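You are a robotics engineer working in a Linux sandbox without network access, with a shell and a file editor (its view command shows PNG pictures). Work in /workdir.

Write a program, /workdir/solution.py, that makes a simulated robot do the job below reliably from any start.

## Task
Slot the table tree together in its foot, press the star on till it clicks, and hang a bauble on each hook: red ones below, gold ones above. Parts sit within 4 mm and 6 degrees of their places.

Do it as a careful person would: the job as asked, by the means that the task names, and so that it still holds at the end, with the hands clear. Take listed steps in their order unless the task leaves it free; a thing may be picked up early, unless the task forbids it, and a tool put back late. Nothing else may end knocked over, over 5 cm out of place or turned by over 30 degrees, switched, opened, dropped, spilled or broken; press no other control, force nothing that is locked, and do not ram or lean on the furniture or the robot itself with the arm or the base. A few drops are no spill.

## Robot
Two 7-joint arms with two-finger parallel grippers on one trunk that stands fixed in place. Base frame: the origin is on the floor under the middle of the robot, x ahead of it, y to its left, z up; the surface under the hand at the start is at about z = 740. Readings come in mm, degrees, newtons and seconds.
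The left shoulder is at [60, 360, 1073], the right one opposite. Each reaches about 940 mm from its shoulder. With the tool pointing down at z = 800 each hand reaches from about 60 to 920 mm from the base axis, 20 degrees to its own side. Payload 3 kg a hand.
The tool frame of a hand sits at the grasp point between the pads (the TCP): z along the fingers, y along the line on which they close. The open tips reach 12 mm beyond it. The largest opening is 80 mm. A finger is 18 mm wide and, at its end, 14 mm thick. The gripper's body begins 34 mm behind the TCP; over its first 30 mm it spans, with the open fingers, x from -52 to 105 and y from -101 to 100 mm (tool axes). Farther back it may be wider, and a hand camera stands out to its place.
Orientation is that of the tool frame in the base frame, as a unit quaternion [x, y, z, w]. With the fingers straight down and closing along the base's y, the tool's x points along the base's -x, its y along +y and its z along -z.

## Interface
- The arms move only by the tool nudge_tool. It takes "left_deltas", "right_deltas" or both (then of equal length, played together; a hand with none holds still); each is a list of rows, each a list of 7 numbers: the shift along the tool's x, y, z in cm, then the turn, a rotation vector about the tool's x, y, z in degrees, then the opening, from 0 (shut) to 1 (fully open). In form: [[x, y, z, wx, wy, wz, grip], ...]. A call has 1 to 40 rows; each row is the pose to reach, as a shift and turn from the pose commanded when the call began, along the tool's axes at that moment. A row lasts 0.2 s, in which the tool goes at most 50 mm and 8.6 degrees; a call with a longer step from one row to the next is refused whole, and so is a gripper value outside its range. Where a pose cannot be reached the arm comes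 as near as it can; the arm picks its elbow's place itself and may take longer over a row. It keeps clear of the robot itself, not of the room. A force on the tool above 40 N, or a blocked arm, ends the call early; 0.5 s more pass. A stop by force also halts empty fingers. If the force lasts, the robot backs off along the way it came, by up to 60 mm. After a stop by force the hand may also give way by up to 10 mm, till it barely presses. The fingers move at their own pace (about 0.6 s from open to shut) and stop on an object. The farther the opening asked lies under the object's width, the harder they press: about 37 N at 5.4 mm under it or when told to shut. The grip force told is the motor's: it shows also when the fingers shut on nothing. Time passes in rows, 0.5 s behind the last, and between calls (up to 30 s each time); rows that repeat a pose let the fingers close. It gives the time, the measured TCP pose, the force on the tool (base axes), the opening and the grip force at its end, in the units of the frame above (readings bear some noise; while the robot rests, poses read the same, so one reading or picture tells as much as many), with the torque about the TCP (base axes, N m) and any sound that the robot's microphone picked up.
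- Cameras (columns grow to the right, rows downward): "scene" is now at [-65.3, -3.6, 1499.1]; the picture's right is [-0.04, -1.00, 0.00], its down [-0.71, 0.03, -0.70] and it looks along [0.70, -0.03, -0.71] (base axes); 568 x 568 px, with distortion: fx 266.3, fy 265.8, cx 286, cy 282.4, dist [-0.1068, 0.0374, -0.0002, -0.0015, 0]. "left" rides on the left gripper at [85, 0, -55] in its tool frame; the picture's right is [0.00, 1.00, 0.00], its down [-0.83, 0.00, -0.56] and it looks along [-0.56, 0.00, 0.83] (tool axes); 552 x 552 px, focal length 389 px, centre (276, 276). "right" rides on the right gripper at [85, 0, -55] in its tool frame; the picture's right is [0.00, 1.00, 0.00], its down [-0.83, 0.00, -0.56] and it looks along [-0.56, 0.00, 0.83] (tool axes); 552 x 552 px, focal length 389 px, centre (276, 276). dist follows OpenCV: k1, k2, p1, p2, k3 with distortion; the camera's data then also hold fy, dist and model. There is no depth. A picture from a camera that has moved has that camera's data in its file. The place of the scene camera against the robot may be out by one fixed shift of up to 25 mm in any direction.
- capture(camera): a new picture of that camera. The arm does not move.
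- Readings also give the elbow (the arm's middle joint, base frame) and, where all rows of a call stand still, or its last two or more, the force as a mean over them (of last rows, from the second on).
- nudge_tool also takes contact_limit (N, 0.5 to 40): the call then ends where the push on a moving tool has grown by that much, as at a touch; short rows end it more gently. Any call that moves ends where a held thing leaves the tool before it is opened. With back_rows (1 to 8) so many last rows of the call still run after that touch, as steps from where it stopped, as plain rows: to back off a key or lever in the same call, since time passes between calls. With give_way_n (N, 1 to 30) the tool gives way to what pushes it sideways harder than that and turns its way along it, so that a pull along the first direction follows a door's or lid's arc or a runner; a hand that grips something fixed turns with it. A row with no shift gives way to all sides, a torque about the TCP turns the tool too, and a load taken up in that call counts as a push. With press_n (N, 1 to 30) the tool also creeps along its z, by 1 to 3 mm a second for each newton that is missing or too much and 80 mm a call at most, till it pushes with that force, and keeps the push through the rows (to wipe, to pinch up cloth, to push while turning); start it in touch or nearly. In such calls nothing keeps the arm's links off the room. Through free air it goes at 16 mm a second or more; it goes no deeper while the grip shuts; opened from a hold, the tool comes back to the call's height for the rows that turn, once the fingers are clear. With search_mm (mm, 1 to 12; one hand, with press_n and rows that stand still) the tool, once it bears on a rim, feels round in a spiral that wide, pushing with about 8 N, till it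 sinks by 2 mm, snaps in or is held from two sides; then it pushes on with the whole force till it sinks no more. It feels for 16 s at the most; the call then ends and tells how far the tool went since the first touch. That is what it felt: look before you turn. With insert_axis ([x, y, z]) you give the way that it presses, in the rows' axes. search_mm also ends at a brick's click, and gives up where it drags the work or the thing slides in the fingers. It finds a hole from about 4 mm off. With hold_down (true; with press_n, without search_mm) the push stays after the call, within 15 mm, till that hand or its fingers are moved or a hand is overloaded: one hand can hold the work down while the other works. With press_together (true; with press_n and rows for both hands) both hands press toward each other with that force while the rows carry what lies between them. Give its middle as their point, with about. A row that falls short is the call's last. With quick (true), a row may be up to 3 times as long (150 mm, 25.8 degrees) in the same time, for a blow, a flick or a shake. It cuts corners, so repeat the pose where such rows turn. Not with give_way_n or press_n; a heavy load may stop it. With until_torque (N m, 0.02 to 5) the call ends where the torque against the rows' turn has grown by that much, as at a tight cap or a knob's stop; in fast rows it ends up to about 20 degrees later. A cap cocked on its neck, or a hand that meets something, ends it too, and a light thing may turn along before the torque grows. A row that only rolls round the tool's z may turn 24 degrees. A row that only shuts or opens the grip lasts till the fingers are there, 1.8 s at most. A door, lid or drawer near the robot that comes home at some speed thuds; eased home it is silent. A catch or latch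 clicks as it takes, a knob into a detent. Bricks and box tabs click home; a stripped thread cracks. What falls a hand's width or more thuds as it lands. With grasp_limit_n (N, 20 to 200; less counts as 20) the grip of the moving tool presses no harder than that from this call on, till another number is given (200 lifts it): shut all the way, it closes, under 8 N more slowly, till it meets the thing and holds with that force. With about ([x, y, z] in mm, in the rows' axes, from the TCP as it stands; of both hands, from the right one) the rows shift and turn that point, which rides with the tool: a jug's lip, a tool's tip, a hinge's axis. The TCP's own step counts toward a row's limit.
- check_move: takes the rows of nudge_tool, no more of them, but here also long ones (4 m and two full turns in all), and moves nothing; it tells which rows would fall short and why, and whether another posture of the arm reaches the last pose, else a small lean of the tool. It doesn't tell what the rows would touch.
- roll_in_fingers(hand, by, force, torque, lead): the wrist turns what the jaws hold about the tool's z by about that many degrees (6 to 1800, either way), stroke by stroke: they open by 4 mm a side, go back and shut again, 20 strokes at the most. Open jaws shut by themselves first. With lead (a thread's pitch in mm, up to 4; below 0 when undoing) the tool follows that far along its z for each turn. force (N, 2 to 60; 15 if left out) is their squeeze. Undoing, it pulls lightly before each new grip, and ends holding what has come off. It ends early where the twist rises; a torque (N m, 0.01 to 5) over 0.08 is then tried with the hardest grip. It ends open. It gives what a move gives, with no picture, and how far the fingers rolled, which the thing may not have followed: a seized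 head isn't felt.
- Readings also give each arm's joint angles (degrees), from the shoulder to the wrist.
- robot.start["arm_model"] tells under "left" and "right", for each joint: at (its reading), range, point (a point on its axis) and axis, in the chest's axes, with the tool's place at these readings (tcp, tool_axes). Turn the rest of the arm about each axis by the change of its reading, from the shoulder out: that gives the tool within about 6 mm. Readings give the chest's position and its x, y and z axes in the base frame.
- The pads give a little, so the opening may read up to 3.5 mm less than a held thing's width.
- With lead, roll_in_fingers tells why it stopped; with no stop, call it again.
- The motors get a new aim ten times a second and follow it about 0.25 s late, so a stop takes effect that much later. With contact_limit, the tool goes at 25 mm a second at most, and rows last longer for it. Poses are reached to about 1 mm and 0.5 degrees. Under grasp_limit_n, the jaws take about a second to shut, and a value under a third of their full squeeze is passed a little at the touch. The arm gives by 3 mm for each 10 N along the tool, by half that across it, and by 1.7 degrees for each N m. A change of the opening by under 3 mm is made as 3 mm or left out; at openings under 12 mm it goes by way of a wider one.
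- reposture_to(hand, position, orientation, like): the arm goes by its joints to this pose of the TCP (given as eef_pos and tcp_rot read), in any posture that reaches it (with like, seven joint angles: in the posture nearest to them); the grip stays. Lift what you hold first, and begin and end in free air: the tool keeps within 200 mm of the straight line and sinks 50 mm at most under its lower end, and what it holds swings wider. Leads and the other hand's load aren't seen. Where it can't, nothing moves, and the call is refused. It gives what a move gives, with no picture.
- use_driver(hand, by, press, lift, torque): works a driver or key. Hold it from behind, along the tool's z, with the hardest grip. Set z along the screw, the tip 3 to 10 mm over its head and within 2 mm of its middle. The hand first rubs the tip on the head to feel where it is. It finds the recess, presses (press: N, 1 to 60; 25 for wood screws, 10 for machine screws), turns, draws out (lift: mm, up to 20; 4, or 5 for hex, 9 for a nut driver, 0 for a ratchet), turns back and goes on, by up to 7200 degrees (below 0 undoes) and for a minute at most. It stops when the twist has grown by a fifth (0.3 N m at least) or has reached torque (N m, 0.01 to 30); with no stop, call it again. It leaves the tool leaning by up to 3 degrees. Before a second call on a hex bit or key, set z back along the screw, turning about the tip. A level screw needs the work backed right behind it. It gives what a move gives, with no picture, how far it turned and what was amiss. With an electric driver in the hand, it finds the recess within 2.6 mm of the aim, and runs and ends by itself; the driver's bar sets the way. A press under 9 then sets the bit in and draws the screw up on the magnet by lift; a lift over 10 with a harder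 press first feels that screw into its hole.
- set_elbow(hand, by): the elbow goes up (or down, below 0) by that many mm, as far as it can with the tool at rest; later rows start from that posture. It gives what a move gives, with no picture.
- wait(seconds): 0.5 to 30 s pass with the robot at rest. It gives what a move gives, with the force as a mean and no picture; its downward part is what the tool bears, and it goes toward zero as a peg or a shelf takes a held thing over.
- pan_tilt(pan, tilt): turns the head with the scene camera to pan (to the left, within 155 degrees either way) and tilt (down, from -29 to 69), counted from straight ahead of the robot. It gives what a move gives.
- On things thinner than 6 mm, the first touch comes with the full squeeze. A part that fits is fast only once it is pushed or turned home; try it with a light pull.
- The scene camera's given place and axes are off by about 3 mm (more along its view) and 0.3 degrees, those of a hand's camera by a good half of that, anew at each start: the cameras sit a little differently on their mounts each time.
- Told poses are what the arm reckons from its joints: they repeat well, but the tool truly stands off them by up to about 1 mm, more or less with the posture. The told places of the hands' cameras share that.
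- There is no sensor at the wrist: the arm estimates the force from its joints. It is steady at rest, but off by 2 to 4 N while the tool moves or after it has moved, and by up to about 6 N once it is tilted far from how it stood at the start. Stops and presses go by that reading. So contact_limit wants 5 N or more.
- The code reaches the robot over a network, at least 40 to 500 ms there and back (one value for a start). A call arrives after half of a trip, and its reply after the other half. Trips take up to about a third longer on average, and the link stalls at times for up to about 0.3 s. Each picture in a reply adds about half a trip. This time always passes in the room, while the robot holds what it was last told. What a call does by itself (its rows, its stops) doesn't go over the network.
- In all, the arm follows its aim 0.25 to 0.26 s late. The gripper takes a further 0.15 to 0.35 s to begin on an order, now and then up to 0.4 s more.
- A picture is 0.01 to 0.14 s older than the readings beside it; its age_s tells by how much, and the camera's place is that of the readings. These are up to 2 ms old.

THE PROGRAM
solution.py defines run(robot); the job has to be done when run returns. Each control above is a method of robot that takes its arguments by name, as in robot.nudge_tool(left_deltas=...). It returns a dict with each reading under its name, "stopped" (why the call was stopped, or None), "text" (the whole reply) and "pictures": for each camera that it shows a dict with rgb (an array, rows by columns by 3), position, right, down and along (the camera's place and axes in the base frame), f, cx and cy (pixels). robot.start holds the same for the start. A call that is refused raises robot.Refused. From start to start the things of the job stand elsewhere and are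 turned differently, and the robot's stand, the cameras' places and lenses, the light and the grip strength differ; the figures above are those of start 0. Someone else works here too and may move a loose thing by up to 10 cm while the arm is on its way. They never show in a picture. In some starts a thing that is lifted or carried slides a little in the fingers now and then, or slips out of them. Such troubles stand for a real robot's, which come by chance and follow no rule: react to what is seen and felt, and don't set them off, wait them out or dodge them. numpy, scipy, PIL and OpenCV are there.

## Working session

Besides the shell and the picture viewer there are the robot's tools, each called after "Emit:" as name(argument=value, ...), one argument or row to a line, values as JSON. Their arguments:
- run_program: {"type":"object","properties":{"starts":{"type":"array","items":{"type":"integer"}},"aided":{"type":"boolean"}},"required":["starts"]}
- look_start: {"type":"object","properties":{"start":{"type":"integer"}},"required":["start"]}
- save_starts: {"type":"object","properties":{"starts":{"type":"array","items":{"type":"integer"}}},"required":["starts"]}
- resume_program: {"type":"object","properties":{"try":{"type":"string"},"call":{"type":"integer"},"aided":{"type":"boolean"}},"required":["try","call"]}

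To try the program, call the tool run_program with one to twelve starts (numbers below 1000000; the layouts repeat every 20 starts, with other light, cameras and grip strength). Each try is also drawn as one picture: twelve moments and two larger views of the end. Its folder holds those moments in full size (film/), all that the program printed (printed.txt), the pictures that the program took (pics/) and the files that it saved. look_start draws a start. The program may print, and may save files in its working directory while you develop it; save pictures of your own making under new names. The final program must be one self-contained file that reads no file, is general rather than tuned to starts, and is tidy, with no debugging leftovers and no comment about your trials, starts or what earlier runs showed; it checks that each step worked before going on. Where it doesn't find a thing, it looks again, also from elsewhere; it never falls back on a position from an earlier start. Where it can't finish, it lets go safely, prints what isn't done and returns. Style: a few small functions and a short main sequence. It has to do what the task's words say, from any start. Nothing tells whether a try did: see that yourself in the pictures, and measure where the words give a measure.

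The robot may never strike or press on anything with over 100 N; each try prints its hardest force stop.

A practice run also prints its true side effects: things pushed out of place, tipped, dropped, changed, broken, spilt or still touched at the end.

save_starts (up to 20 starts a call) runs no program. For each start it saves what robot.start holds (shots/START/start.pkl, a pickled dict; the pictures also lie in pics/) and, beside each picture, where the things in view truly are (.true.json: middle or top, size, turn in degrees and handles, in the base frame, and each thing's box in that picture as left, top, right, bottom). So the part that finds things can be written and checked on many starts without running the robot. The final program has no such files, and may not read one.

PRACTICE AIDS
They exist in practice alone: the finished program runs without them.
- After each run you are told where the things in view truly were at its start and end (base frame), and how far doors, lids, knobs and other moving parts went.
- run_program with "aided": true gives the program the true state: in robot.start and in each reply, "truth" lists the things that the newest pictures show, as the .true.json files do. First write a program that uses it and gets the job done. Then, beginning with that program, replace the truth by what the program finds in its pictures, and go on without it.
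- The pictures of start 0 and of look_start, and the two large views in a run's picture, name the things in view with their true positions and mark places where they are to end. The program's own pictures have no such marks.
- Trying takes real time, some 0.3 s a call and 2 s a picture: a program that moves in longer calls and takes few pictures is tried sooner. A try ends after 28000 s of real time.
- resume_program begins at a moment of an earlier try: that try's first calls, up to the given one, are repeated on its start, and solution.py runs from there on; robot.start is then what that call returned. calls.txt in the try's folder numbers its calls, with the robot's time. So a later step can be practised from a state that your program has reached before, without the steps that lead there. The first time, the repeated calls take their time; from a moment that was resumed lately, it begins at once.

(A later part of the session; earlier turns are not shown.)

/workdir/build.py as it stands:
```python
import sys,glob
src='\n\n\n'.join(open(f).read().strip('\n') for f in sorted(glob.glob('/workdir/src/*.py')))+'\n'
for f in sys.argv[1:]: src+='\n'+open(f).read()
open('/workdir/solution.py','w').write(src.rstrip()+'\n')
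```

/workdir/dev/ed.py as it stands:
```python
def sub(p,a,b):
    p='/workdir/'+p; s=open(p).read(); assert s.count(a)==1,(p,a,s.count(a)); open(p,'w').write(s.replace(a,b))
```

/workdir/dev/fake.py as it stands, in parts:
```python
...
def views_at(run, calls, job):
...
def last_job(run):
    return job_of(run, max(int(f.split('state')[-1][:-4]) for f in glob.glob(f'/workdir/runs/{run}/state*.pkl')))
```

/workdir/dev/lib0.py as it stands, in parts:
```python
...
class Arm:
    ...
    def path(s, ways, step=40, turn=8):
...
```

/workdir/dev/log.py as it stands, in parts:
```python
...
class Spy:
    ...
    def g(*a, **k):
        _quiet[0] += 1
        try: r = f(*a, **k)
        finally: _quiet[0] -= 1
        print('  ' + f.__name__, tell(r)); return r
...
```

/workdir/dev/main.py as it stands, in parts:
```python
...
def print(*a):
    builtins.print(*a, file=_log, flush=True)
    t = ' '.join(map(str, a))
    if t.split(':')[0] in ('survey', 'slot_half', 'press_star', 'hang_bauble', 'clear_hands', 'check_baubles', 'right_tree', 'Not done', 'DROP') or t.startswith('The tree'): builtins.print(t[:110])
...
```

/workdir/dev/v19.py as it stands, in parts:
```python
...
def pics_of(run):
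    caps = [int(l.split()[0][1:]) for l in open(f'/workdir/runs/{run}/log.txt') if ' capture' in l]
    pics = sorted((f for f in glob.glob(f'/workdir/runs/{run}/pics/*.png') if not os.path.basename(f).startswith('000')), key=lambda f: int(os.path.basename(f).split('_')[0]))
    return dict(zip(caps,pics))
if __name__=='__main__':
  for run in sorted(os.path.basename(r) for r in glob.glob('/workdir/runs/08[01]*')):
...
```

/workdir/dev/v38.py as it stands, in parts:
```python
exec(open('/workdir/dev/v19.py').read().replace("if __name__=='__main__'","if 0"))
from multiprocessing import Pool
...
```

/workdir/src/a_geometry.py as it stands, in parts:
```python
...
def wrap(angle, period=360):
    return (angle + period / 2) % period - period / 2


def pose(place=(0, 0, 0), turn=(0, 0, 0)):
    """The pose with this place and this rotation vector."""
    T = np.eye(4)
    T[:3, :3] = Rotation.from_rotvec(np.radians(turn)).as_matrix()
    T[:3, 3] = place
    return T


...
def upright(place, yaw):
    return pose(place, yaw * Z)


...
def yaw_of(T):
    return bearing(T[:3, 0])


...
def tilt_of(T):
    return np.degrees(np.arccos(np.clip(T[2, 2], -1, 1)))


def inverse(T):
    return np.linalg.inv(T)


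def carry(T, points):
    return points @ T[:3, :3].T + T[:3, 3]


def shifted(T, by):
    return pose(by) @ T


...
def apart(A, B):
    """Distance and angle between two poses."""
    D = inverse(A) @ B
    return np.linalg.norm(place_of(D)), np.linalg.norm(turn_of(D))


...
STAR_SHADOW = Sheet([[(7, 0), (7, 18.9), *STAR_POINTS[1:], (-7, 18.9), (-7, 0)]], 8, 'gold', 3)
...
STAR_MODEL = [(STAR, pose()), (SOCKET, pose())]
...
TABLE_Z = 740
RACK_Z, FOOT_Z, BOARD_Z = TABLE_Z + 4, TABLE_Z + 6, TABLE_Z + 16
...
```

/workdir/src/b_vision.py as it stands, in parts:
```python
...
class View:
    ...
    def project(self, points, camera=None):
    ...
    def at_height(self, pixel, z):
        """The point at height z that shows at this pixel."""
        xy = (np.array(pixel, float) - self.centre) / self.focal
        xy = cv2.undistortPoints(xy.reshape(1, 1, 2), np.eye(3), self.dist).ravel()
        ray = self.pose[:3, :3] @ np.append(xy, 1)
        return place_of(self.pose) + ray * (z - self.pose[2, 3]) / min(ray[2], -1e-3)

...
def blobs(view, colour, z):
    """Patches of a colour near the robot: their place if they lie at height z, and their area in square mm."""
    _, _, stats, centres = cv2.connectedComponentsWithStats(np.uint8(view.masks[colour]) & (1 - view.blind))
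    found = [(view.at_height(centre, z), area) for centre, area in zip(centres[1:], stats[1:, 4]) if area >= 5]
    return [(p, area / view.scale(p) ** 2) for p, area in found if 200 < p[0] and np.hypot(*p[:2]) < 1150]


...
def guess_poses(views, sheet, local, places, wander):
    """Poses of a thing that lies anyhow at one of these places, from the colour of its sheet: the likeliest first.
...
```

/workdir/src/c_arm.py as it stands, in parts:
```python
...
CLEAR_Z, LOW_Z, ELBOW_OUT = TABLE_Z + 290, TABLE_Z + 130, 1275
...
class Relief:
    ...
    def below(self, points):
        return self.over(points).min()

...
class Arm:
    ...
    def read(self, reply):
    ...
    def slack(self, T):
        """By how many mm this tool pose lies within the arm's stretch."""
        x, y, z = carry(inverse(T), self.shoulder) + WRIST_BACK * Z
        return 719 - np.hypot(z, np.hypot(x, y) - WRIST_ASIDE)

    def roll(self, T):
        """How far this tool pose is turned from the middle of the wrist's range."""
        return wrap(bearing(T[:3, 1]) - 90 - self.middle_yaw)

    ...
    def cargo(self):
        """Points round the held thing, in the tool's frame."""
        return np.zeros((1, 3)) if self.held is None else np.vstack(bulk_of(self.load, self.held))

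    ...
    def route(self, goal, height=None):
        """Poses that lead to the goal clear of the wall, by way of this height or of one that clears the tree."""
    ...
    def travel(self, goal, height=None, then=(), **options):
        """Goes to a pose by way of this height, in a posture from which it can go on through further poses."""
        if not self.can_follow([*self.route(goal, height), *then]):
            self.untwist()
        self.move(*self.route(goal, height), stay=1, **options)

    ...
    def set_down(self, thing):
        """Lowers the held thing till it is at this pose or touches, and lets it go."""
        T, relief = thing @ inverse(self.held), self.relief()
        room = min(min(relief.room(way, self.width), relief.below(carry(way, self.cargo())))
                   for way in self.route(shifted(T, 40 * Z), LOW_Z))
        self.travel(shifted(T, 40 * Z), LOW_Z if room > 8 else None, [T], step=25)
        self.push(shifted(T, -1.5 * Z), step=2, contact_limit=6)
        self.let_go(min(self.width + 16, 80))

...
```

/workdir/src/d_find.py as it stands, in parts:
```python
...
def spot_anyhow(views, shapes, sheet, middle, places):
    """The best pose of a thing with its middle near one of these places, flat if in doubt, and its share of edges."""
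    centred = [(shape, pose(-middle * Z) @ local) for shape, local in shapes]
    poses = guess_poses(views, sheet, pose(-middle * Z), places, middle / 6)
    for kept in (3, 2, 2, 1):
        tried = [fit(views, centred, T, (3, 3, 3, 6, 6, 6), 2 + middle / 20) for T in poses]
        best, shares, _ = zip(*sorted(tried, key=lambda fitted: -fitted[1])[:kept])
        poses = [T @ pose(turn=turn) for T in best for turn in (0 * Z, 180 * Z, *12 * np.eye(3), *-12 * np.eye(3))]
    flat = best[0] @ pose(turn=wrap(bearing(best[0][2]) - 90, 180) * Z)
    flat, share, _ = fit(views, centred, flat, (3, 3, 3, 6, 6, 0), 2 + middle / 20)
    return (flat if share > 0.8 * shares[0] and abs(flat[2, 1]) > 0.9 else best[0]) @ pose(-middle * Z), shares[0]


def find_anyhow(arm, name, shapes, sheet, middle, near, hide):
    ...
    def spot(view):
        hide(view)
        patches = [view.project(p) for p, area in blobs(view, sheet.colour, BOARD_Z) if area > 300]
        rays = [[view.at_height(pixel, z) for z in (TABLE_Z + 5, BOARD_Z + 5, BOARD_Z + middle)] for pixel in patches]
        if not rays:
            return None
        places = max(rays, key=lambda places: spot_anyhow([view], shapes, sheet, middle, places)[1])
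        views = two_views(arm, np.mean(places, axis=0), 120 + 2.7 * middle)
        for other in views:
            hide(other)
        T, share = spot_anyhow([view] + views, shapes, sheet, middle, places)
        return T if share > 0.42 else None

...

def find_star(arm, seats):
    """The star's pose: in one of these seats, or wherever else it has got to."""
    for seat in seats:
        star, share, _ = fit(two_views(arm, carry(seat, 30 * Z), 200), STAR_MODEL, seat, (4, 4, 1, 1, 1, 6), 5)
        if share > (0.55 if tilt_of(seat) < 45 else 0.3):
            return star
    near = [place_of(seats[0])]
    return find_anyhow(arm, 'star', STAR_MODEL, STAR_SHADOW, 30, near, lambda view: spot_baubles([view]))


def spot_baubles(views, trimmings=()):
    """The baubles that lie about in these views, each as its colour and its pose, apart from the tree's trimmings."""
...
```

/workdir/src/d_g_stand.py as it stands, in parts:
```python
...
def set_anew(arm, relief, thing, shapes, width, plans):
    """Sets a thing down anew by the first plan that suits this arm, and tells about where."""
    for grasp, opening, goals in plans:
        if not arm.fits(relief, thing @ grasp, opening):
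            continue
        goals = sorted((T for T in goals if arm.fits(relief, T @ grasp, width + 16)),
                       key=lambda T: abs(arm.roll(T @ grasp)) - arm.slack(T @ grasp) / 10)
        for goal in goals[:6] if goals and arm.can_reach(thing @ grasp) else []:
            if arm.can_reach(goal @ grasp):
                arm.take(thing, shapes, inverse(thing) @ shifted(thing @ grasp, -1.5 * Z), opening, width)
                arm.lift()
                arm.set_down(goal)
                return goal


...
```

```bash
cd /workdir && cat > /tmp/e.py <<'EOF'
exec(open('/workdir/dev/ed.py').read())
sub('src/d_find.py', "(0.55 if tilt_of(seat) < 45 else 0.3)", "(0.42 if tilt_of(seat) < 45 else 0.3)")
EOF
python /tmp/e.py; cat dev/v1.py | head -12; cat > dev/v39.py <<'EOF'
exec(open('/workdir/dev/v19.py').read().replace("if __name__=='__main__'","if 0"))
from multiprocessing import Pool
def one(run):
    L=open(f'/workdir/runs/{run}/log.txt').read().splitlines(); job=last_job(run)
    i=next(i for i,l in enumerate(L) if 'find_star' in l)
    caps=[int(l.split()[0][1:]) for l in L[:i] if ' capture' in l][-2:]
    m=re.search(r'share=([\d.]+) \[([^]]*)\] yaw ([-\d.]+)',L[i]); true=upright([float(x) for x in m[2].split()],float(m[3]))
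    out=[]
    for dz in (0,16):
        views=views_at(run,caps,job)
        for v in views: spot_baubles([v])
        v=views[0]
        pix=min((v.project(p) for p,a in blobs(v,'gold',BOARD_Z) if a>300),key=lambda u:np.linalg.norm(u-v.project(carry(true,30*Z))))
        places=[v.at_height(pix,z+dz) for z in (TABLE_Z+5,BOARD_Z+5,BOARD_Z+30)]
        T,s=spot_anyhow(views,STAR_MODEL,STAR_SHADOW,30,places)
        out.append(f'{s:.2f} d{apart(T,true)[0]:.1f} t{tilt_of(T):.0f} y{wrap(yaw_of(T)-yaw_of(true),180):.0f}')
    return run,m[1],m[3],out
if __name__=='__main__':
    cv2.setNumThreads(1)
    for r in Pool(os.cpu_count()).map(one,sorted(os.path.basename(r) for r in glob.glob('/workdir/runs/10[24]_*'))): P(*r)
EOF
time python dev/v39.py
```

```text
exec(open('/workdir/dev/off.py').read())
import pickle, time
_quiet[0] = 1
def views_of(run, nums, side='right'):
    st = pickle.load(open(sorted(glob.glob(f'/workdir/runs/{run}/state*.pkl'), key=lambda f: len(f))[-1], 'rb'))
    return [View(load(f'/workdir/runs/{run}/pics/{n:03d}_{side}.png'), st['mounts'][side == 'right']) for n in nums]
def crop(views, shapes, T, r=40, n=130):
    out = []
    for v in views:
        c = v.project(place_of(T)); k = n / (2 * r * v.scale(place_of(T)))
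        M = np.float32([[k, 0, n / 2 - k * c[0]], [0, k, n / 2 - k * c[1]]])
        im = cv2.warpAffine(np.ascontiguousarray(v.rgb[..., ::-1]), M, (n, n), flags=cv2.INTER_CUBIC)
  spot_baubles r[ 491. -109.  764.]y-89t113 r[ 511. -193.  763.]y-121t1 g[ 477. -244.  767.]y13t125 g[ 543. -141.  764.]y-122t1 g[ 458. -162.  761.]y45t137
  spot_baubles r[ 490. -108.  765.]y-121t2 r[ 425. -212.  765.]y-97t6 r[ 509. -192.  765.]y58t1 g[ 477. -243.  764.]y-115t1 g[ 542. -139.  764.]y59t2 g[ 457. -159.  764.]y4t89
  spot_anyhow 0.80 [ 559.7 -226.4  758. ] yaw -121.9 tilt [ 1.1 -0.6]
  spot_baubles r[ 491. -109.  764.]y-89t113 r[ 511. -193.  763.]y-121t1 g[ 477. -244.  767.]y13t125 g[ 543. -141.  764.]y-122t1 g[ 458. -162.  761.]y45t137
  spot_baubles r[ 490. -108.  765.]y-121t2 r[ 425. -212.  765.]y-97t6 r[ 509. -192.  765.]y58t1 g[ 477. -243.  764.]y-115t1 g[ 542. -139.  764.]y59t2 g[ 457. -159.  764.]y4t89
  spot_anyhow 0.79 [ 560.  -225.9  757.9] yaw -121.5 tilt [1.1 0.1]
  spot_baubles r[ 511. -126.  762.]y89t129 g[ 501. -187.  763.]y69t118 g[520. -66. 763.]y99t112
  spot_baubles r[ 511. -125.  764.]y82t1 r[460. -57. 766.]y148t83 g[ 501. -185.  763.]y-144t126 g[ 450. -116.  764.]y-97t2 g[520. -65. 764.]y82t1
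  spot_anyhow 0.64 [ 571.4 -134.9  754.6] yaw -98.3 tilt [1.9 1. ]
  spot_baubles r[ 511. -126.  762.]y89t129 g[ 501. -187.  763.]y69t118 g[520. -66. 763.]y99t112
  spot_baubles r[ 511. -125.  764.]y82t1 r[460. -57. 766.]y148t83 g[ 501. -185.  763.]y-144t126 g[ 450. -116.  764.]y-97t2 g[520. -65. 764.]y82t1
  spot_anyhow 0.66 [ 569.3 -135.6  755.1] yaw 81.9 tilt [0.9 0.1]
  spot_baubles r[485. -49. 766.]y147t95 r[ 495. -133.  763.]y50t1 g[ 455. -179.  768.]y-60t125 g[447. -94. 764.]y50t0 g[533. -86. 764.]y-131t1
  spot_baubles r[ 409. -142.  768.]y-130t108 r[485. -47. 766.]y-129t1 r[ 494. -132.  765.]y50t1 g[532. -85. 765.]y52t0 g[ 455. -178.  763.]y34t116 g[447. -93. 765.]y-10t79
  spot_anyhow 0.40 [ 552.7 -153.2  796. ] yaw 60.9 tilt [-144.8    6. ]
  spot_baubles r[485. -49. 766.]y147t95 r[ 495. -133.  763.]y50t1 g[ 455. -179.  768.]y-60t125 g[447. -94. 764.]y50t0 g[533. -86. 764.]y-131t1
  spot_baubles r[ 409. -142.  768.]y-130t108 r[485. -47. 766.]y-129t1 r[ 494. -132.  765.]y50t1 g[532. -85. 765.]y52t0 g[ 455. -178.  763.]y34t116 g[447. -93. 765.]y-10t79
  spot_anyhow 0.80 [ 539.3 -171.7  756.9] yaw -129.2 tilt [-0.3  0.2]
  spot_baubles r[516. -53. 764.]y-117t1 r[ 540. -136.  763.]y-119t0 g[ 484. -108.  772.]y-176t41 g[570. -82. 763.]y60t1 g[ 509. -189.  764.]y-5t117
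  spot_baubles r[ 455. -158.  765.]y-143t110 r[ 538. -134.  764.]y60t1 r[515. -54. 766.]y-120t0 g[ 508. -187.  764.]y59t125 g[ 485. -105.  765.]y-120t1 g[568. -83. 766.]y-119t0
  spot_anyhow 0.82 [ 590.4 -166.   756.9] yaw 61.4 tilt [-0.7 -0.2]
  spot_baubles r[516. -53. 764.]y-117t1 r[ 540. -136.  763.]y-119t0 g[ 484. -108.  772.]y-176t41 g[570. -82. 763.]y60t1 g[ 509. -189.  764.]y-5t117
  spot_baubles r[ 455. -158.  765.]y-143t110 r[ 538. -134.  764.]y60t1 r[515. -54. 766.]y-120t0 g[ 508. -187.  764.]y59t125 g[ 485. -105.  765.]y-120t1 g[568. -83. 766.]y-119t0
  spot_anyhow 0.80 [ 590.4 -166.1  756.9] yaw -118.5 tilt [0.7 0.1]
  spot_baubles r[525. -76. 766.]y107t120 r[ 550. -157.  764.]y61t0 g[ 520. -210.  768.]y-153t132 g[ 579. -103.  763.]y-119t1
  spot_baubles r[ 467. -182.  766.]y-56t20 r[524. -76. 767.]y61t1 r[ 549. -157.  765.]y62t1 g[ 495. -127.  764.]y-173t90 g[ 578. -103.  765.]y-119t1 g[ 520. -211.  764.]y62t126
  spot_anyhow 0.80 [ 602.2 -186.9  756.3] yaw -117.9 tilt [1.4 0.1]
  spot_baubles r[525. -76. 766.]y107t120 r[ 550. -157.  764.]y61t0 g[ 520. -210.  768.]y-153t132 g[ 579. -103.  763.]y-119t1
  spot_baubles r[ 467. -182.  766.]y-56t20 r[524. -76. 767.]y61t1 r[ 549. -157.  765.]y62t1 g[ 495. -127.  764.]y-173t90 g[ 578. -103.  765.]y-119t1 g[ 520. -211.  764.]y62t126
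  spot_anyhow 0.40 [ 614.  -169.2  800.1] yaw -113.9 tilt [157.7  -5. ]
  spot_baubles r[423. -12. 764.]y-55t104 r[428. -97. 763.]y-133t1 g[ 385. -142.  764.]y-63t134 g[382. -56. 764.]y46t1 g[468. -53. 765.]y-133t1
  spot_baubles r[422. -12. 766.]y12t89 r[ 340. -101.  767.]y48t10 r[426. -96. 765.]y47t1 g[467. -53. 766.]y47t1 g[ 384. -140.  764.]y-152t108 g[381. -55. 765.]y172t76
  spot_anyhow 0.34 [ 487.4 -124.2  801.1] yaw -106.4 tilt [131.5 -21.1]
  spot_baubles r[423. -12. 764.]y-55t104 r[428. -97. 763.]y-133t1 g[ 385. -142.  764.]y-63t134 g[382. -56. 764.]y46t1 g[468. -53. 765.]y-133t1
  spot_baubles r[422. -12. 766.]y12t89 r[ 340. -101.  767.]y48t10 r[426. -96. 765.]y47t1 g[467. -53. 766.]y47t1 g[ 384. -140.  764.]y-152t108 g[381. -55. 765.]y172t76
  spot_anyhow 0.36 [ 483.2 -127.3  801.9] yaw 65.1 tilt [-144.1   13.3]
  spot_baubles r[472.   1. 767.]y-64t105 r[476. -83. 764.]y46t1 g[ 433. -127.  763.]y-128t1 g[431. -41. 765.]y46t1 g[517. -40. 765.]y-134t1
  spot_baubles r[473.  -0. 768.]y-127t37 r[390. -86. 767.]y-127t16 r[475. -83. 765.]y46t1 g[ 433. -125.  764.]y-155t108 g[517. -39. 765.]y46t0 g[432. -42. 767.]y171t77
  spot_anyhow 0.37 [ 527.  -112.6  808.3] yaw 57.9 tilt [-163.7    2.2]
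  spot_baubles r[472.   1. 767.]y-64t105 r[476. -83. 764.]y46t1 g[ 433. -127.  763.]y-128t1 g[431. -41. 765.]y46t1 g[517. -40. 765.]y-134t1
  spot_baubles r[473.  -0. 768.]y-127t37 r[390. -86. 767.]y-127t16 r[475. -83. 765.]y46t1 g[ 433. -125.  764.]y-155t108 g[517. -39. 765.]y46t0 g[432. -42. 767.]y171t77
  spot_anyhow 0.38 [ 532.1 -111.1  799.2] yaw 96.9 tilt [-112.3   32.5]
  spot_baubles r[ 513. -127.  763.]y64t1 r[484. -47. 764.]y-116t1 g[ 458. -101.  763.]y146t65 g[ 487. -182.  763.]y16t124 g[539. -72. 763.]y-116t1
  spot_baubles r[ 432. -156.  765.]y43t114 r[484. -49. 766.]y64t1 r[ 512. -126.  764.]y-115t1 g[ 486. -181.  763.]y171t132 g[538. -73. 765.]y64t1 g[ 458. -101.  765.]y-170t89
  spot_anyhow 0.75 [ 567.1 -153.4  755.3] yaw -114.6 tilt [0.9 0.2]
  spot_baubles r[ 513. -127.  763.]y64t1 r[484. -47. 764.]y-116t1 g[ 458. -101.  763.]y146t65 g[ 487. -182.  763.]y16t124 g[539. -72. 763.]y-116t1
  spot_baubles r[ 432. -156.  765.]y43t114 r[484. -49. 766.]y64t1 r[ 512. -126.  764.]y-115t1 g[ 486. -181.  763.]y171t132 g[538. -73. 765.]y64t1 g[ 458. -101.  765.]y-170t89
  spot_anyhow 0.75 [ 567.1 -153.4  755.3] yaw 65.4 tilt [-0.9 -0.2]
  spot_baubles r[ 540. -106.  764.]y35t1 r[553. -22. 765.]y-60t98 g[ 490. -141.  764.]y154t25 g[589. -70. 764.]y-146t2 g[504. -56. 764.]y35t1
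  spot_baubles r[552. -23. 767.]y143t36 r[455. -92. 766.]y52t11 r[ 539. -106.  766.]y-145t0 g[ 489. -140.  764.]y-166t104 g[504. -57. 766.]y-17t74 g[588. -71. 766.]y-68t72
  spot_anyhow 0.42 [ 588.9 -141.6  797. ] yaw -154.6 tilt [-136.6  -13.5]
  spot_baubles r[ 540. -106.  764.]y35t1 r[553. -22. 765.]y-60t98 g[ 490. -141.  764.]y154t25 g[589. -70. 764.]y-146t2 g[504. -56. 764.]y35t1
  spot_baubles r[552. -23. 767.]y143t36 r[455. -92. 766.]y52t11 r[ 539. -106.  766.]y-145t0 g[ 489. -140.  764.]y-166t104 g[504. -57. 766.]y-17t74 g[588. -71. 766.]y-68t72
  spot_anyhow 0.44 [ 589.1 -141.8  797.6] yaw -138.2 tilt [145.8  -3.3]
  spot_baubles r[515. -99. 766.]y-52t88 r[ 503. -182.  763.]y34t1 g[ 453. -217.  763.]y86t140 g[ 551. -147.  764.]y-147t1 g[ 467. -133.  764.]y35t0
  spot_baubles r[ 418. -170.  767.]y-171t92 r[516. -99. 765.]y-65t12 r[ 502. -182.  765.]y35t0 g[ 453. -216.  763.]y-167t107 g[ 551. -147.  765.]y99t71 g[ 467. -133.  765.]y-21t75
  spot_anyhow 0.40 [ 548.1 -219.8  807.5] yaw 45.5 tilt [-164.2    1.8]
  spot_baubles r[515. -99. 766.]y-52t88 r[ 503. -182.  763.]y34t1 g[ 453. -217.  763.]y86t140 g[ 551. -147.  764.]y-147t1 g[ 467. -133.  764.]y35t0
  spot_baubles r[ 418. -170.  767.]y-171t92 r[516. -99. 765.]y-65t12 r[ 502. -182.  765.]y35t0 g[ 453. -216.  763.]y-167t107 g[ 551. -147.  765.]y99t71 g[ 467. -133.  765.]y-21t75
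  spot_anyhow 0.31 [ 554.2 -223.4  797.8] yaw -29.5 tilt [132.5  20.1]
  spot_baubles r[544. -34. 766.]y-66t111 r[ 548. -118.  764.]y-133t0 g[504. -76. 765.]y46t1 g[ 506. -161.  766.]y-110t143 g[589. -74. 765.]y-133t0
  spot_baubles r[ 463. -120.  766.]y9t1 r[545. -33. 766.]y149t74 r[ 548. -118.  766.]y47t0 g[ 506. -160.  764.]y-152t114 g[504. -75. 765.]y-9t81 g[588. -75. 766.]y47t1
  spot_anyhow 0.74 [ 590.6 -159.5  756. ] yaw 45.5 tilt [0.1 0.6]
  spot_baubles r[544. -34. 766.]y-66t111 r[ 548. -118.  764.]y-133t0 g[504. -76. 765.]y46t1 g[ 506. -161.  766.]y-110t143 g[589. -74. 765.]y-133t0
  spot_baubles r[ 463. -120.  766.]y9t1 r[545. -33. 766.]y149t74 r[ 548. -118.  766.]y47t0 g[ 506. -160.  764.]y-152t114 g[504. -75. 765.]y-9t81 g[588. -75. 766.]y47t1  spot_baubles r[423. -43. 765.]y118t112 r[ 446. -125.  764.]y59t0 g[ 416. -178.  763.]y-175t121 g[476. -72. 764.]y-121t1 g[393. -96. 762.]y60t4
  spot_baubles r[ 363. -148.  766.]y48t10 r[ 445. -124.  765.]y-120t1 r[422. -43. 766.]y60t1 g[ 415. -176.  764.]y52t121 g[392. -95. 765.]y178t82 g[474. -73. 766.]y-119t0
  spot_anyhow 0.44 [ 508.6 -137.7  798.4] yaw 51.7 tilt [-149.     0.3]
  spot_baubles r[423. -43. 765.]y118t112 r[ 446. -125.  764.]y59t0 g[ 416. -178.  763.]y-175t121 g[476. -72. 764.]y-121t1 g[393. -96. 762.]y60t4
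  spot_baubles r[ 363. -148.  766.]y48t10 r[ 445. -124.  765.]y-120t1 r[422. -43. 766.]y60t1 g[ 415. -176.  764.]y52t121 g[392. -95. 765.]y178t82 g[474. -73. 766.]y-119t0
  spot_anyhow 0.82 [ 497.  -155.6  757. ] yaw -118.6 tilt [ 0.7 -0.4]
  spot_baubles r[605. -94. 766.]y-68t97 r[ 578. -174.  764.]y-155t1 g[ 523. -200.  763.]y1t140 g[ 552. -119.  764.]y-154t1 g[ 633. -147.  764.]y-156t2
  spot_baubles r[604. -96. 768.]y-46t36 r[ 496. -146.  766.]y34t14 r[ 577. -173.  765.]y26t1 g[ 522. -199.  765.]y-176t104 g[ 631. -147.  766.]y-78t71 g[ 551. -119.  765.]y-26t74
  spot_anyhow 0.43 [ 619.8 -217.9  798.8] yaw -117.6 tilt [128.3 -23.1]
  spot_baubles r[605. -94. 766.]y-68t97 r[ 578. -174.  764.]y-155t1 g[ 523. -200.  763.]y1t140 g[ 552. -119.  764.]y-154t1 g[ 633. -147.  764.]y-156t2
  spot_baubles r[604. -96. 768.]y-46t36 r[ 496. -146.  766.]y34t14 r[ 577. -173.  765.]y26t1 g[ 522. -199.  765.]y-176t104 g[ 631. -147.  766.]y-78t71 g[ 551. -119.  765.]y-26t74
  spot_anyhow 0.37 [ 621.  -216.4  796. ] yaw 84.0 tilt [-116.9   29.7]
  spot_baubles r[ 480. -108.  764.]y30t0 r[501. -27. 766.]y-59t95 g[449. -55. 764.]y30t0 g[ 426. -139.  768.]y135t132 g[531. -79. 766.]y-149t1
  spot_baubles r[501. -27. 766.]y136t64 r[ 479. -108.  766.]y29t1 r[397. -86. 766.]y-119t9 g[ 426. -137.  765.]y-172t99 g[449. -57. 766.]y-18t73 g[531. -79. 766.]y-63t72
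  spot_anyhow 0.33 [ 506.8 -161.9  754.3] yaw -68.7 tilt [-23.7  -3.5]
  spot_baubles r[ 480. -108.  764.]y30t0 r[501. -27. 766.]y-59t95 g[449. -55. 764.]y30t0 g[ 426. -139.  768.]y135t132 g[531. -79. 766.]y-149t1
  spot_baubles r[501. -27. 766.]y136t64 r[ 479. -108.  766.]y29t1 r[397. -86. 766.]y-119t9 g[ 426. -137.  765.]y-172t99 g[449. -57. 766.]y-18t73 g[531. -79. 766.]y-63t72
  spot_anyhow 0.34 [ 527.2 -153.4  799. ] yaw -117.6 tilt [141.4 -15.1]
  spot_baubles r[ 498. -131.  763.]y38t1 r[506. -47. 764.]y144t92 g[ 450. -169.  764.]y118t133 g[545. -93. 764.]y39t1 g[460. -84. 764.]y-142t0
  spot_baubles r[505. -48. 766.]y178t83 r[ 412. -123.  766.]y-113t11 r[ 497. -131.  764.]y-142t1 g[459. -85. 765.]y-17t76 g[ 449. -168.  763.]y-161t108 g[544. -93. 764.]y-141t1
  spot_anyhow 0.40 [ 544.6 -166.9  808.5] yaw -130.6 tilt [165.2  -1.6]
  spot_baubles r[ 498. -131.  763.]y38t1 r[506. -47. 764.]y144t92 g[ 450. -169.  764.]y118t133 g[545. -93. 764.]y39t1 g[460. -84. 764.]y-142t0
  spot_baubles r[505. -48. 766.]y178t83 r[ 412. -123.  766.]y-113t11 r[ 497. -131.  764.]y-142t1 g[459. -85. 765.]y-17t76 g[ 449. -168.  763.]y-161t108 g[544. -93. 764.]y-141t1
  spot_anyhow 0.40 [ 544.9 -166.8  808. ] yaw -130.2 tilt [163.9  -2.1]
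  spot_baubles r[ 442. -106.  763.]y37t1 r[451. -22. 766.]y-54t98 g[ 393. -144.  764.]y40t1 g[404. -58. 765.]y-142t1 g[490. -68. 763.]y35t2
  spot_baubles r[451. -22. 767.]y-32t62 r[356. -96. 766.]y1t95 r[ 441. -106.  766.]y37t1 g[488. -69. 766.]y-64t70 g[ 393. -143.  766.]y16t104 g[403. -59. 766.]y-14t73
  spot_anyhow 0.36 [ 493.  -138.9  796.4] yaw 98.9 tilt [-114.5   30.8]
  spot_baubles r[ 442. -106.  763.]y37t1 r[451. -22. 766.]y-54t98 g[ 393. -144.  764.]y40t1 g[404. -58. 765.]y-142t1 g[490. -68. 763.]y35t2
  spot_baubles r[451. -22. 767.]y-32t62 r[356. -96. 766.]y1t95 r[ 441. -106.  766.]y37t1 g[488. -69. 766.]y-64t70 g[ 393. -143.  766.]y16t104 g[403. -59. 766.]y-14t73
  spot_anyhow 0.34 [ 490.  -143.7  806.1] yaw 73.1 tilt [-146.8   11.8]
  spot_baubles r[528. -88. 764.]y-67t109 r[ 531. -172.  762.]y46t0 g[ 489. -217.  762.]y109t127 g[ 487. -130.  762.]y47t0 g[ 572. -129.  764.]y46t1
  spot_baubles r[ 445. -175.  766.]y26t5 r[528. -89. 766.]y46t0 r[ 530. -172.  764.]y-134t0 g[ 488. -215.  764.]y-147t117 g[ 572. -129.  765.]y-133t0 g[ 486. -131.  765.]y-13t82
  spot_anyhow 0.45 [ 588.4 -202.5  799.6] yaw 48.7 tilt [-157.8    4.7]
  spot_baubles r[528. -88. 764.]y-67t109 r[ 531. -172.  762.]y46t0 g[ 489. -217.  762.]y109t127 g[ 487. -130.  762.]y47t0 g[ 572. -129.  764.]y46t1
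  spot_baubles r[ 445. -175.  766.]y26t5 r[528. -89. 766.]y46t0 r[ 530. -172.  764.]y-134t0 g[ 488. -215.  764.]y-147t117 g[ 572. -129.  765.]y-133t0 g[ 486. -131.  765.]y-13t82
  spot_anyhow 0.79 [ 573.5 -214.8  755. ] yaw -132.9 tilt [ 0.5 -0.1]
  spot_baubles r[ 447. -106.  766.]y-137t11 r[ 516. -157.  765.]y8t1 r[566. -89. 767.]y8t0 g[ 456. -166.  766.]y12t131 g[507. -97. 765.]y-44t92 g[ 577. -148.  764.]y7t2
  spot_baubles r[ 515. -157.  766.]y145t83 r[ 446. -106.  766.]y-7t73 r[566. -87. 765.]y-172t1 g[ 455. -165.  765.]y51t12 g[506. -97. 766.]y-144t101 g[ 574. -148.  767.]y-68t69
  spot_anyhow 0.37 [ 538.7 -215.5  807.7] yaw -29.4 tilt [147.9  11.2]
  spot_baubles r[ 447. -106.  766.]y-137t11 r[ 516. -157.  765.]y8t1 r[566. -89. 767.]y8t0 g[ 456. -166.  766.]y12t131 g[507. -97. 765.]y-44t92 g[ 577. -148.  764.]y7t2
  spot_baubles r[ 515. -157.  766.]y145t83 r[ 446. -106.  766.]y-7t73 r[566. -87. 765.]y-172t1 g[ 455. -165.  765.]y51t12 g[506. -97. 766.]y-144t101 g[ 574. -148.  767.]y-68t69
  spot_anyhow 0.31 [ 530.1 -215.3  811.4] yaw -96.4 tilt [156.2  -1.1]
  spot_baubles r[ 565. -143.  763.]y-149t1 r[584. -61. 766.]y148t94 g[532. -91. 765.]y-149t1 g[ 511. -174.  767.]y67t149 g[ 617. -111.  763.]y-151t2
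  spot_baubles r[582. -64. 769.]y-147t19 r[ 480. -122.  766.]y-89t13 r[ 563. -142.  766.]y30t0 g[532. -89. 765.]y-23t75 g[ 511. -172.  763.]y10t105 g[ 615. -111.  766.]y-142t3
  spot_anyhow 0.38 [ 609.7 -183.5  805.5] yaw -115.2 tilt [146.4 -12.2]
  spot_baubles r[ 565. -143.  763.]y-149t1 r[584. -61. 766.]y148t94 g[532. -91. 765.]y-149t1 g[ 511. -174.  767.]y67t149 g[ 617. -111.  763.]y-151t2
  spot_baubles r[582. -64. 769.]y-147t19 r[ 480. -122.  766.]y-89t13 r[ 563. -142.  766.]y30t0 g[532. -89. 765.]y-23t75 g[ 511. -172.  763.]y10t105 g[ 615. -111.  766.]y-142t3
  spot_anyhow 0.41 [ 610.6 -180.7  799.3] yaw -135.5 tilt [145.3  -6.9]
  spot_baubles r[ 546. -220.  763.]y30t1 r[ 565. -137.  766.]y-104t102 g[ 493. -252.  765.]y-106t143 g[ 598. -188.  763.]y31t3 g[ 513. -168.  765.]y31t0
  spot_baubles r[ 461. -200.  766.]y170t93 r[ 565. -137.  766.]y19t45 r[ 545. -219.  765.]y31t1 g[ 493. -251.  765.]y10t109 g[ 597. -188.  765.]y-148t2 g[ 513. -167.  765.]y-27t74
  spot_anyhow 0.38 [ 587.4 -261.5  810.2] yaw -143.0 tilt [-166.5   -0.9]
  spot_baubles r[ 546. -220.  763.]y30t1 r[ 565. -137.  766.]y-104t102 g[ 493. -252.  765.]y-106t143 g[ 598. -188.  763.]y31t3 g[ 513. -168.  765.]y31t0
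  spot_baubles r[ 461. -200.  766.]y170t93 r[ 565. -137.  766.]y19t45 r[ 545. -219.  765.]y31t1 g[ 493. -251.  765.]y10t109 g[ 597. -188.  765.]y-148t2 g[ 513. -167.  765.]y-27t74
  spot_anyhow 0.28 [ 594.8 -263.3  798.3] yaw 87.7 tilt [-107.    33.2]

  spot_anyhow 0.74 [ 590.6 -159.5  756. ] yaw 45.5 tilt [0.1 0.6]
102_start1000 0.77 -121.4 ['0.80 d0.7 t1 y-1', '0.79 d0.2 t1 y-0']
102_start1001 0.63 -99.1 ['0.64 d1.0 t2 y1', '0.66 d1.3 t1 y1']
102_start1002 0.61 -130.0 ['0.40 d45.7 t112 y11', '0.80 d0.9 t0 y1']
102_start1003 0.77 -119.4 ['0.44 d46.6 t112 y-9', '0.82 d0.2 t1 y1']
102_start1004 0.66 -155.5 ['0.43 d46.5 t113 y38', '0.37 d44.9 t110 y60']
102_start1005 0.60 -150.8 ['0.33 d2.4 t24 y82', '0.34 d47.6 t126 y33']
102_start1006 0.79 -118.7 ['0.82 d0.1 t1 y0', '0.80 d0.2 t1 y0']
102_start1007 0.77 -118.1 ['0.80 d0.1 t1 y0', '0.40 d48.8 t132 y4']
102_start1008 0.66 -131.2 ['0.34 d49.5 t116 y25', '0.36 d48.1 t126 y16']
102_start1009 0.70 -140.8 ['0.40 d54.5 t137 y10', '0.40 d54.1 t136 y11']
104_start1010 0.66 -142.9 ['0.36 d45.6 t109 y62', '0.34 d52.3 t134 y36']
104_start1011 0.74 -133.6 ['0.45 d48.5 t131 y2', '0.79 d0.2 t1 y1']
104_start1012 0.66 -132.1 ['0.37 d54.2 t136 y10', '0.38 d47.4 t108 y49']
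104_start1013 0.73 -114.6 ['0.75 d0.1 t1 y-0', '0.75 d0.1 t1 y-0']
104_start1014 0.64 -142.9 ['0.42 d45.5 t110 y-12', '0.44 d46.0 t111 y5']
104_start1015 0.54 -171.6 ['0.37 d53.2 t135 y-38', '0.31 d55.1 t156 y75']
104_start1016 0.61 -148.8 ['0.38 d52.2 t130 y34', '0.41 d47.6 t114 y13']
104_start1017 0.67 -147.8 ['0.38 d54.9 t138 y5', '0.28 d46.1 t106 y56']
104_start1018 0.69 -143.2 ['0.40 d54.1 t136 y9', '0.31 d46.3 t121 y-66']
104_start1019 0.67 -132.0 ['0.74 d0.3 t1 y-3', '0.74 d0.3 t1 y-3']
real	4m9.154s
user	7m26.847s
sys	0m5.451s
```

```bash
cd /workdir && cat > /tmp/e.py <<'EOF'
exec(open('/workdir/dev/ed.py').read())
sub('src/d_find.py', """    poses = guess_poses(views, sheet, pose(-middle * Z), places, middle / 6)
""", """    poses = guess_poses(views, sheet, pose(-middle * Z), places, middle / 6)
    poses += [upright(p, yaw) for p in places if p[2] > TABLE_Z + middle - 1 for yaw in range(0, 180, 20)]
""")
sub('src/d_find.py', """        rays = [[view.at_height(pixel, z) for z in (TABLE_Z + 5, BOARD_Z + 5, BOARD_Z + middle)] for pixel in patches]
""", """        rays = [[view.at_height(pixel, z + up) for z in (TABLE_Z, BOARD_Z) for up in (5, middle)] for pixel in patches]
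""")
sub('dev/v39.py', "for dz in (0,16):", "for dz in (0,1):")
sub('dev/v39.py', "v=views[0]", "v=views[dz]")
sub('dev/v39.py', "[v.at_height(pix,z+dz) for z in (TABLE_Z+5,BOARD_Z+5,BOARD_Z+30)]", "[v.at_height(pix,z+up) for z in (TABLE_Z,BOARD_Z) for up in (5,30)]")
EOF
python /tmp/e.py; time python dev/v39.py | grep "^10"; grep -l "no longer where\|has moved" runs/*/printed.txt | wc -l; grep -H "no longer where\|has moved" runs/*/printed.txt | sed 's/runs.//; s/.printed.txt//' | cut -c1-70 | uniq -c | tail -20
```

```text
102_start1000 0.77 -121.4 ['0.79 d0.5 t1 y0', '0.79 d0.5 t1 y0']
102_start1001 0.63 -99.1 ['0.64 d1.0 t2 y1', '0.66 d0.9 t0 y2']
102_start1002 0.61 -130.0 ['0.80 d0.9 t0 y1', '0.81 d0.7 t0 y1']
102_start1003 0.77 -119.4 ['0.82 d0.2 t1 y1', '0.82 d0.2 t1 y1']
102_start1004 0.66 -155.5 ['0.71 d2.0 t3 y1', '0.72 d2.0 t3 y1']
102_start1005 0.60 -150.8 ['0.64 d0.6 t2 y0', '0.65 d0.6 t2 y0']
102_start1006 0.79 -118.7 ['0.81 d0.2 t1 y0', '0.82 d0.1 t1 y0']
102_start1007 0.77 -118.1 ['0.80 d0.1 t1 y0', '0.80 d0.1 t1 y0']
102_start1008 0.66 -131.2 ['0.68 d0.6 t1 y-0', '0.68 d0.6 t1 y-0']
102_start1009 0.70 -140.8 ['0.74 d0.6 t2 y-2', '0.74 d0.6 t2 y-2']
104_start1010 0.66 -142.9 ['0.70 d0.2 t1 y0', '0.70 d0.4 t2 y0']
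104_start1011 0.74 -133.6 ['0.80 d0.3 t0 y1', '0.78 d0.2 t1 y1']
104_start1012 0.66 -132.1 ['0.71 d0.1 t0 y0', '0.71 d0.1 t0 y0']
104_start1013 0.73 -114.6 ['0.75 d0.1 t1 y-0', '0.75 d0.1 t1 y-0']
104_start1014 0.64 -142.9 ['0.69 d0.4 t1 y-1', '0.70 d0.5 t1 y-2']
104_start1015 0.54 -171.6 ['0.71 d1.4 t2 y-0', '0.71 d1.3 t2 y-0']
104_start1016 0.61 -148.8 ['0.72 d0.7 t1 y0', '0.71 d0.6 t1 y0']
104_start1017 0.67 -147.8 ['0.72 d0.3 t1 y0', '0.73 d0.3 t1 y0']
104_start1018 0.69 -143.2 ['0.71 d0.3 t1 y2', '0.74 d0.2 t0 y1']
104_start1019 0.67 -132.0 ['0.74 d0.3 t1 y-3', '0.74 d0.3 t1 y-3']
16
      4 029_start20:hang_bauble: it is no longer where it was seen
      6 029_start23:hang_bauble: the tree has moved
      4 030_start24:hang_bauble: the tree has moved
      4 039_start23:hang_bauble: the bauble is no longer where it was seen
      1 040_start27:slot_half: it is no longer where it was seen
      1 041_start24:slot_half: it is no longer where it was seen
      1 046_start31:press_star: it is no longer where it was seen
      1 054_start24:hang_bauble: it is no longer where it was seen
      2 057_start22:hang_bauble: the bauble is no longer where it was seen
     10 062_start29:hang_bauble: the bauble is no longer where it was seen
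      1 067_start36:hang_bauble: it is no longer where it was seen
      3 080_start41:right_tree: it is no longer where it was seen
      1 084_start124:press_star: it is no longer where it was seen
      1 086_start128:hang_bauble: it is no longer where it was seen
     21 097_start338:hang_bauble: the bauble is no longer where it was seen
      1 097_start434:hang_bauble: the tree has moved
real	4m20.917s
user	7m36.644s
sys	0m6.249s
```

```bash
cd /workdir && cat > /tmp/e.py <<'EOF'
exec(open('/workdir/dev/ed.py').read())
sub('src/c_arm.py', '''        """Lowers the held thing till it is at this pose or touches, and lets it go."""
        T, relief = thing @ inverse(self.held), self.relief()
        room = min(min(relief.room(way, self.width), relief.below(carry(way, self.cargo())))
                   for way in self.route(shifted(T, 40 * Z), LOW_Z))
        self.travel(shifted(T, 40 * Z), LOW_Z if room > 8 else None, [T], step=25)
''', '''        """Carries the held thing as low as there is room, lowers it to this pose or a touch, and lets it go."""
        def clear(height):
            return all(min(relief.room(way, self.width), relief.below(carry(way, self.cargo()))) > 8
                       for way in self.route(shifted(T, 40 * Z), height))

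        T, relief = thing @ inverse(self.held), self.relief()
        self.travel(shifted(T, 40 * Z), next(filter(clear, (T[2, 3] + 55, LOW_Z)), None), [T], step=25)
''')
sub('src/d_g_stand.py', "key=lambda T: abs(arm.roll(T @ grasp)) - arm.slack(T @ grasp) / 10)", "key=lambda T: abs(arm.roll(T @ grasp)) + apart(T, thing)[0] / 4)")
EOF
python /tmp/e.py; cat dev/plan1.py dev/plan3.py dev/plan5.py; cat > dev/slips.py <<'EOF'
import glob,re,os
for f in sorted(glob.glob('/workdir/runs/*/log.txt')):
    L=open(f).read().splitlines(); g=None
    for i,l in enumerate(L):
        m=re.search(r'GRIP (\w+) w=([\d.]+) t=([\d.]+) p=\[(.*)\]',l)
        if m and float(m[2])>1: g=m
        if 'held thing left' in l and l.startswith('  #') and g:
            m=re.search(r't=([\d.]+) \w (\d+).*p=\[([^]]*)\].*row (\d+)',l)
            p=[float(x) for x in m[3].split(',')]; q=[float(x) for x in g[4].split(',')]
            print(f.split('/')[-2][:14].ljust(14),'w',g[2],'dt %.1f'%(float(m[1])-float(g[3])),'dz %.0f'%(p[2]-q[2]),'dxy %.0f'%((p[0]-q[0])**2+(p[1]-q[1])**2)**.5, 'FLOOR' if 'Not done' in L[-1] else '')
EOF
python dev/slips.py | tail -40 | column -c 200
```

```text
def SAB_PLAN(r):
    yield ('take_star', 1), (r.choice([1, 1, 2]), r.uniform(0.1, 1))
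    for n in r.choice(6, 2, replace=False): yield ('take_bauble', n + 1), (r.choice([1, 1, 2]), r.uniform(0.1, 1))
def SAB_PLAN(r):
    for n in r.choice(6, 2, replace=False): yield ('take_bauble', n + 1), (r.choice([1, 1, 2, 2, 3]), r.uniform(0.1, 1))
def SAB_PLAN(r):
    yield (r.choice(['four', 'two']), 1), (r.choice([2, 3, 3, 4]), r.uniform(0.2, 1))bash: column: command not found
Traceback (most recent call last):
  File "/workdir/dev/slips.py", line 9, in <module>
    p=[float(x) for x in m[3].split(',')]; q=[float(x) for x in g[4].split(',')]
                         ~^^^
TypeError: 'NoneType' object is not subscriptable
```

```bash
cd /workdir && sed -i 's/^            p=\[float/            if not m: continue\n            p=[float/' dev/slips.py && python dev/slips.py | tail -48 | paste - - 
```

```text
039_start20    w 5.0 dt 4.1 dz 160 dxy 45 FLOOR	042_start21    w 18.8 dt 1.8 dz 60 dxy 0 FLOOR
042_start21    w 18.5 dt 1.5 dz 58 dxy 1 FLOOR	042_start31    w 8.0 dt 3.1 dz 208 dxy 18 FLOOR
047_start31    w 44.5 dt 4.4 dz 274 dxy 19 	048_start31    w 44.5 dt 3.7 dz 126 dxy 1 
048_start31    w 44.5 dt 5.4 dz 279 dxy 12 	049_start31    w 44.5 dt 1.3 dz 43 dxy 1 
049_start31    w 24.3 dt 4.1 dz 98 dxy 74 	050_start22    w 18.6 dt 3.7 dz 88 dxy 95 FLOOR
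057_start21    w 18.5 dt 3.9 dz 89 dxy 95 FLOOR	057_start21    w 18.8 dt 3.4 dz 86 dxy 84 FLOOR
057_start26    w 18.7 dt 3.1 dz 87 dxy 92 	057_start27    w 24.6 dt 146.3 dz 278 dxy 136 FLOOR
057_start29    w 24.6 dt 199.1 dz 290 dxy 34 FLOOR	057_start29    w 18.6 dt 6.2 dz 88 dxy 97 FLOOR
057_start29    w 24.6 dt 6.8 dz 96 dxy 78 FLOOR	062_start27    w 18.6 dt 4.6 dz 85 dxy 80 
065_start29    w 18.6 dt 1.5 dz 45 dxy 0 	067_start35    w 24.4 dt 4.2 dz 96 dxy 56 
074_start26    w 42.9 dt 3.2 dz 127 dxy 35 FLOOR	080_start40    w 5.0 dt 8.2 dz 229 dxy 231 FLOOR
081_start107   w 5.0 dt 3.3 dz 101 dxy 25 	081_start107   w 6.1 dt 1.5 dz 20 dxy 1 
081_start110   w 18.5 dt 3.1 dz 80 dxy 74 	084_start124   w 8.0 dt 1.9 dz 60 dxy 1 
084_start125   w 8.2 dt 1.6 dz 59 dxy 1 	094_start343   w 4.9 dt 27.7 dz 226 dxy 220 FLOOR
094_start343   w 4.9 dt 3.6 dz 100 dxy 24 FLOOR	094_start412   w 18.5 dt 3.4 dz 95 dxy 80 
095_start343   w 44.2 dt 3.7 dz 99 dxy 1 	096_start343   w 8.1 dt 2.0 dz 60 dxy 1 
096_start343   w 44.2 dt 5.4 dz 283 dxy 25 	097_start324   w 18.9 dt 1.5 dz 60 dxy 1 
097_start324   w 24.5 dt 5.2 dz 87 dxy 100 	097_start338   w 8.2 dt 2.4 dz 69 dxy 1 FLOOR
097_start338   w 18.3 dt 1.9 dz 60 dxy 0 FLOOR	097_start395   w 8.0 dt 4.3 dz 238 dxy 73 
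097_start395   w 44.2 dt 5.8 dz 99 dxy 257 	098_start201   w 18.6 dt 3.8 dz 91 dxy 94 
102_start1003  w 18.9 dt 1.3 dz 45 dxy 1 	102_start1003  w 24.8 dt 8.9 dz 13 dxy 60 
102_start1004  w 18.6 dt 1.9 dz 60 dxy 1 	102_start1008  w 8.1 dt 2.2 dz 59 dxy 1 
102_start1008  w 44.2 dt 3.8 dz 217 dxy 0 	104_start1012  w 18.5 dt 1.9 dz 60 dxy 0 FLOOR
104_start1012  w 24.3 dt 6.2 dz 90 dxy 109 FLOOR	104_start1018  w 18.5 dt 1.8 dz 60 dxy 0 
```

```bash
cd /workdir && python build.py dev/log.py dev/main.py dev/plan1.py dev/sab.py
```

```text
(no output)
```

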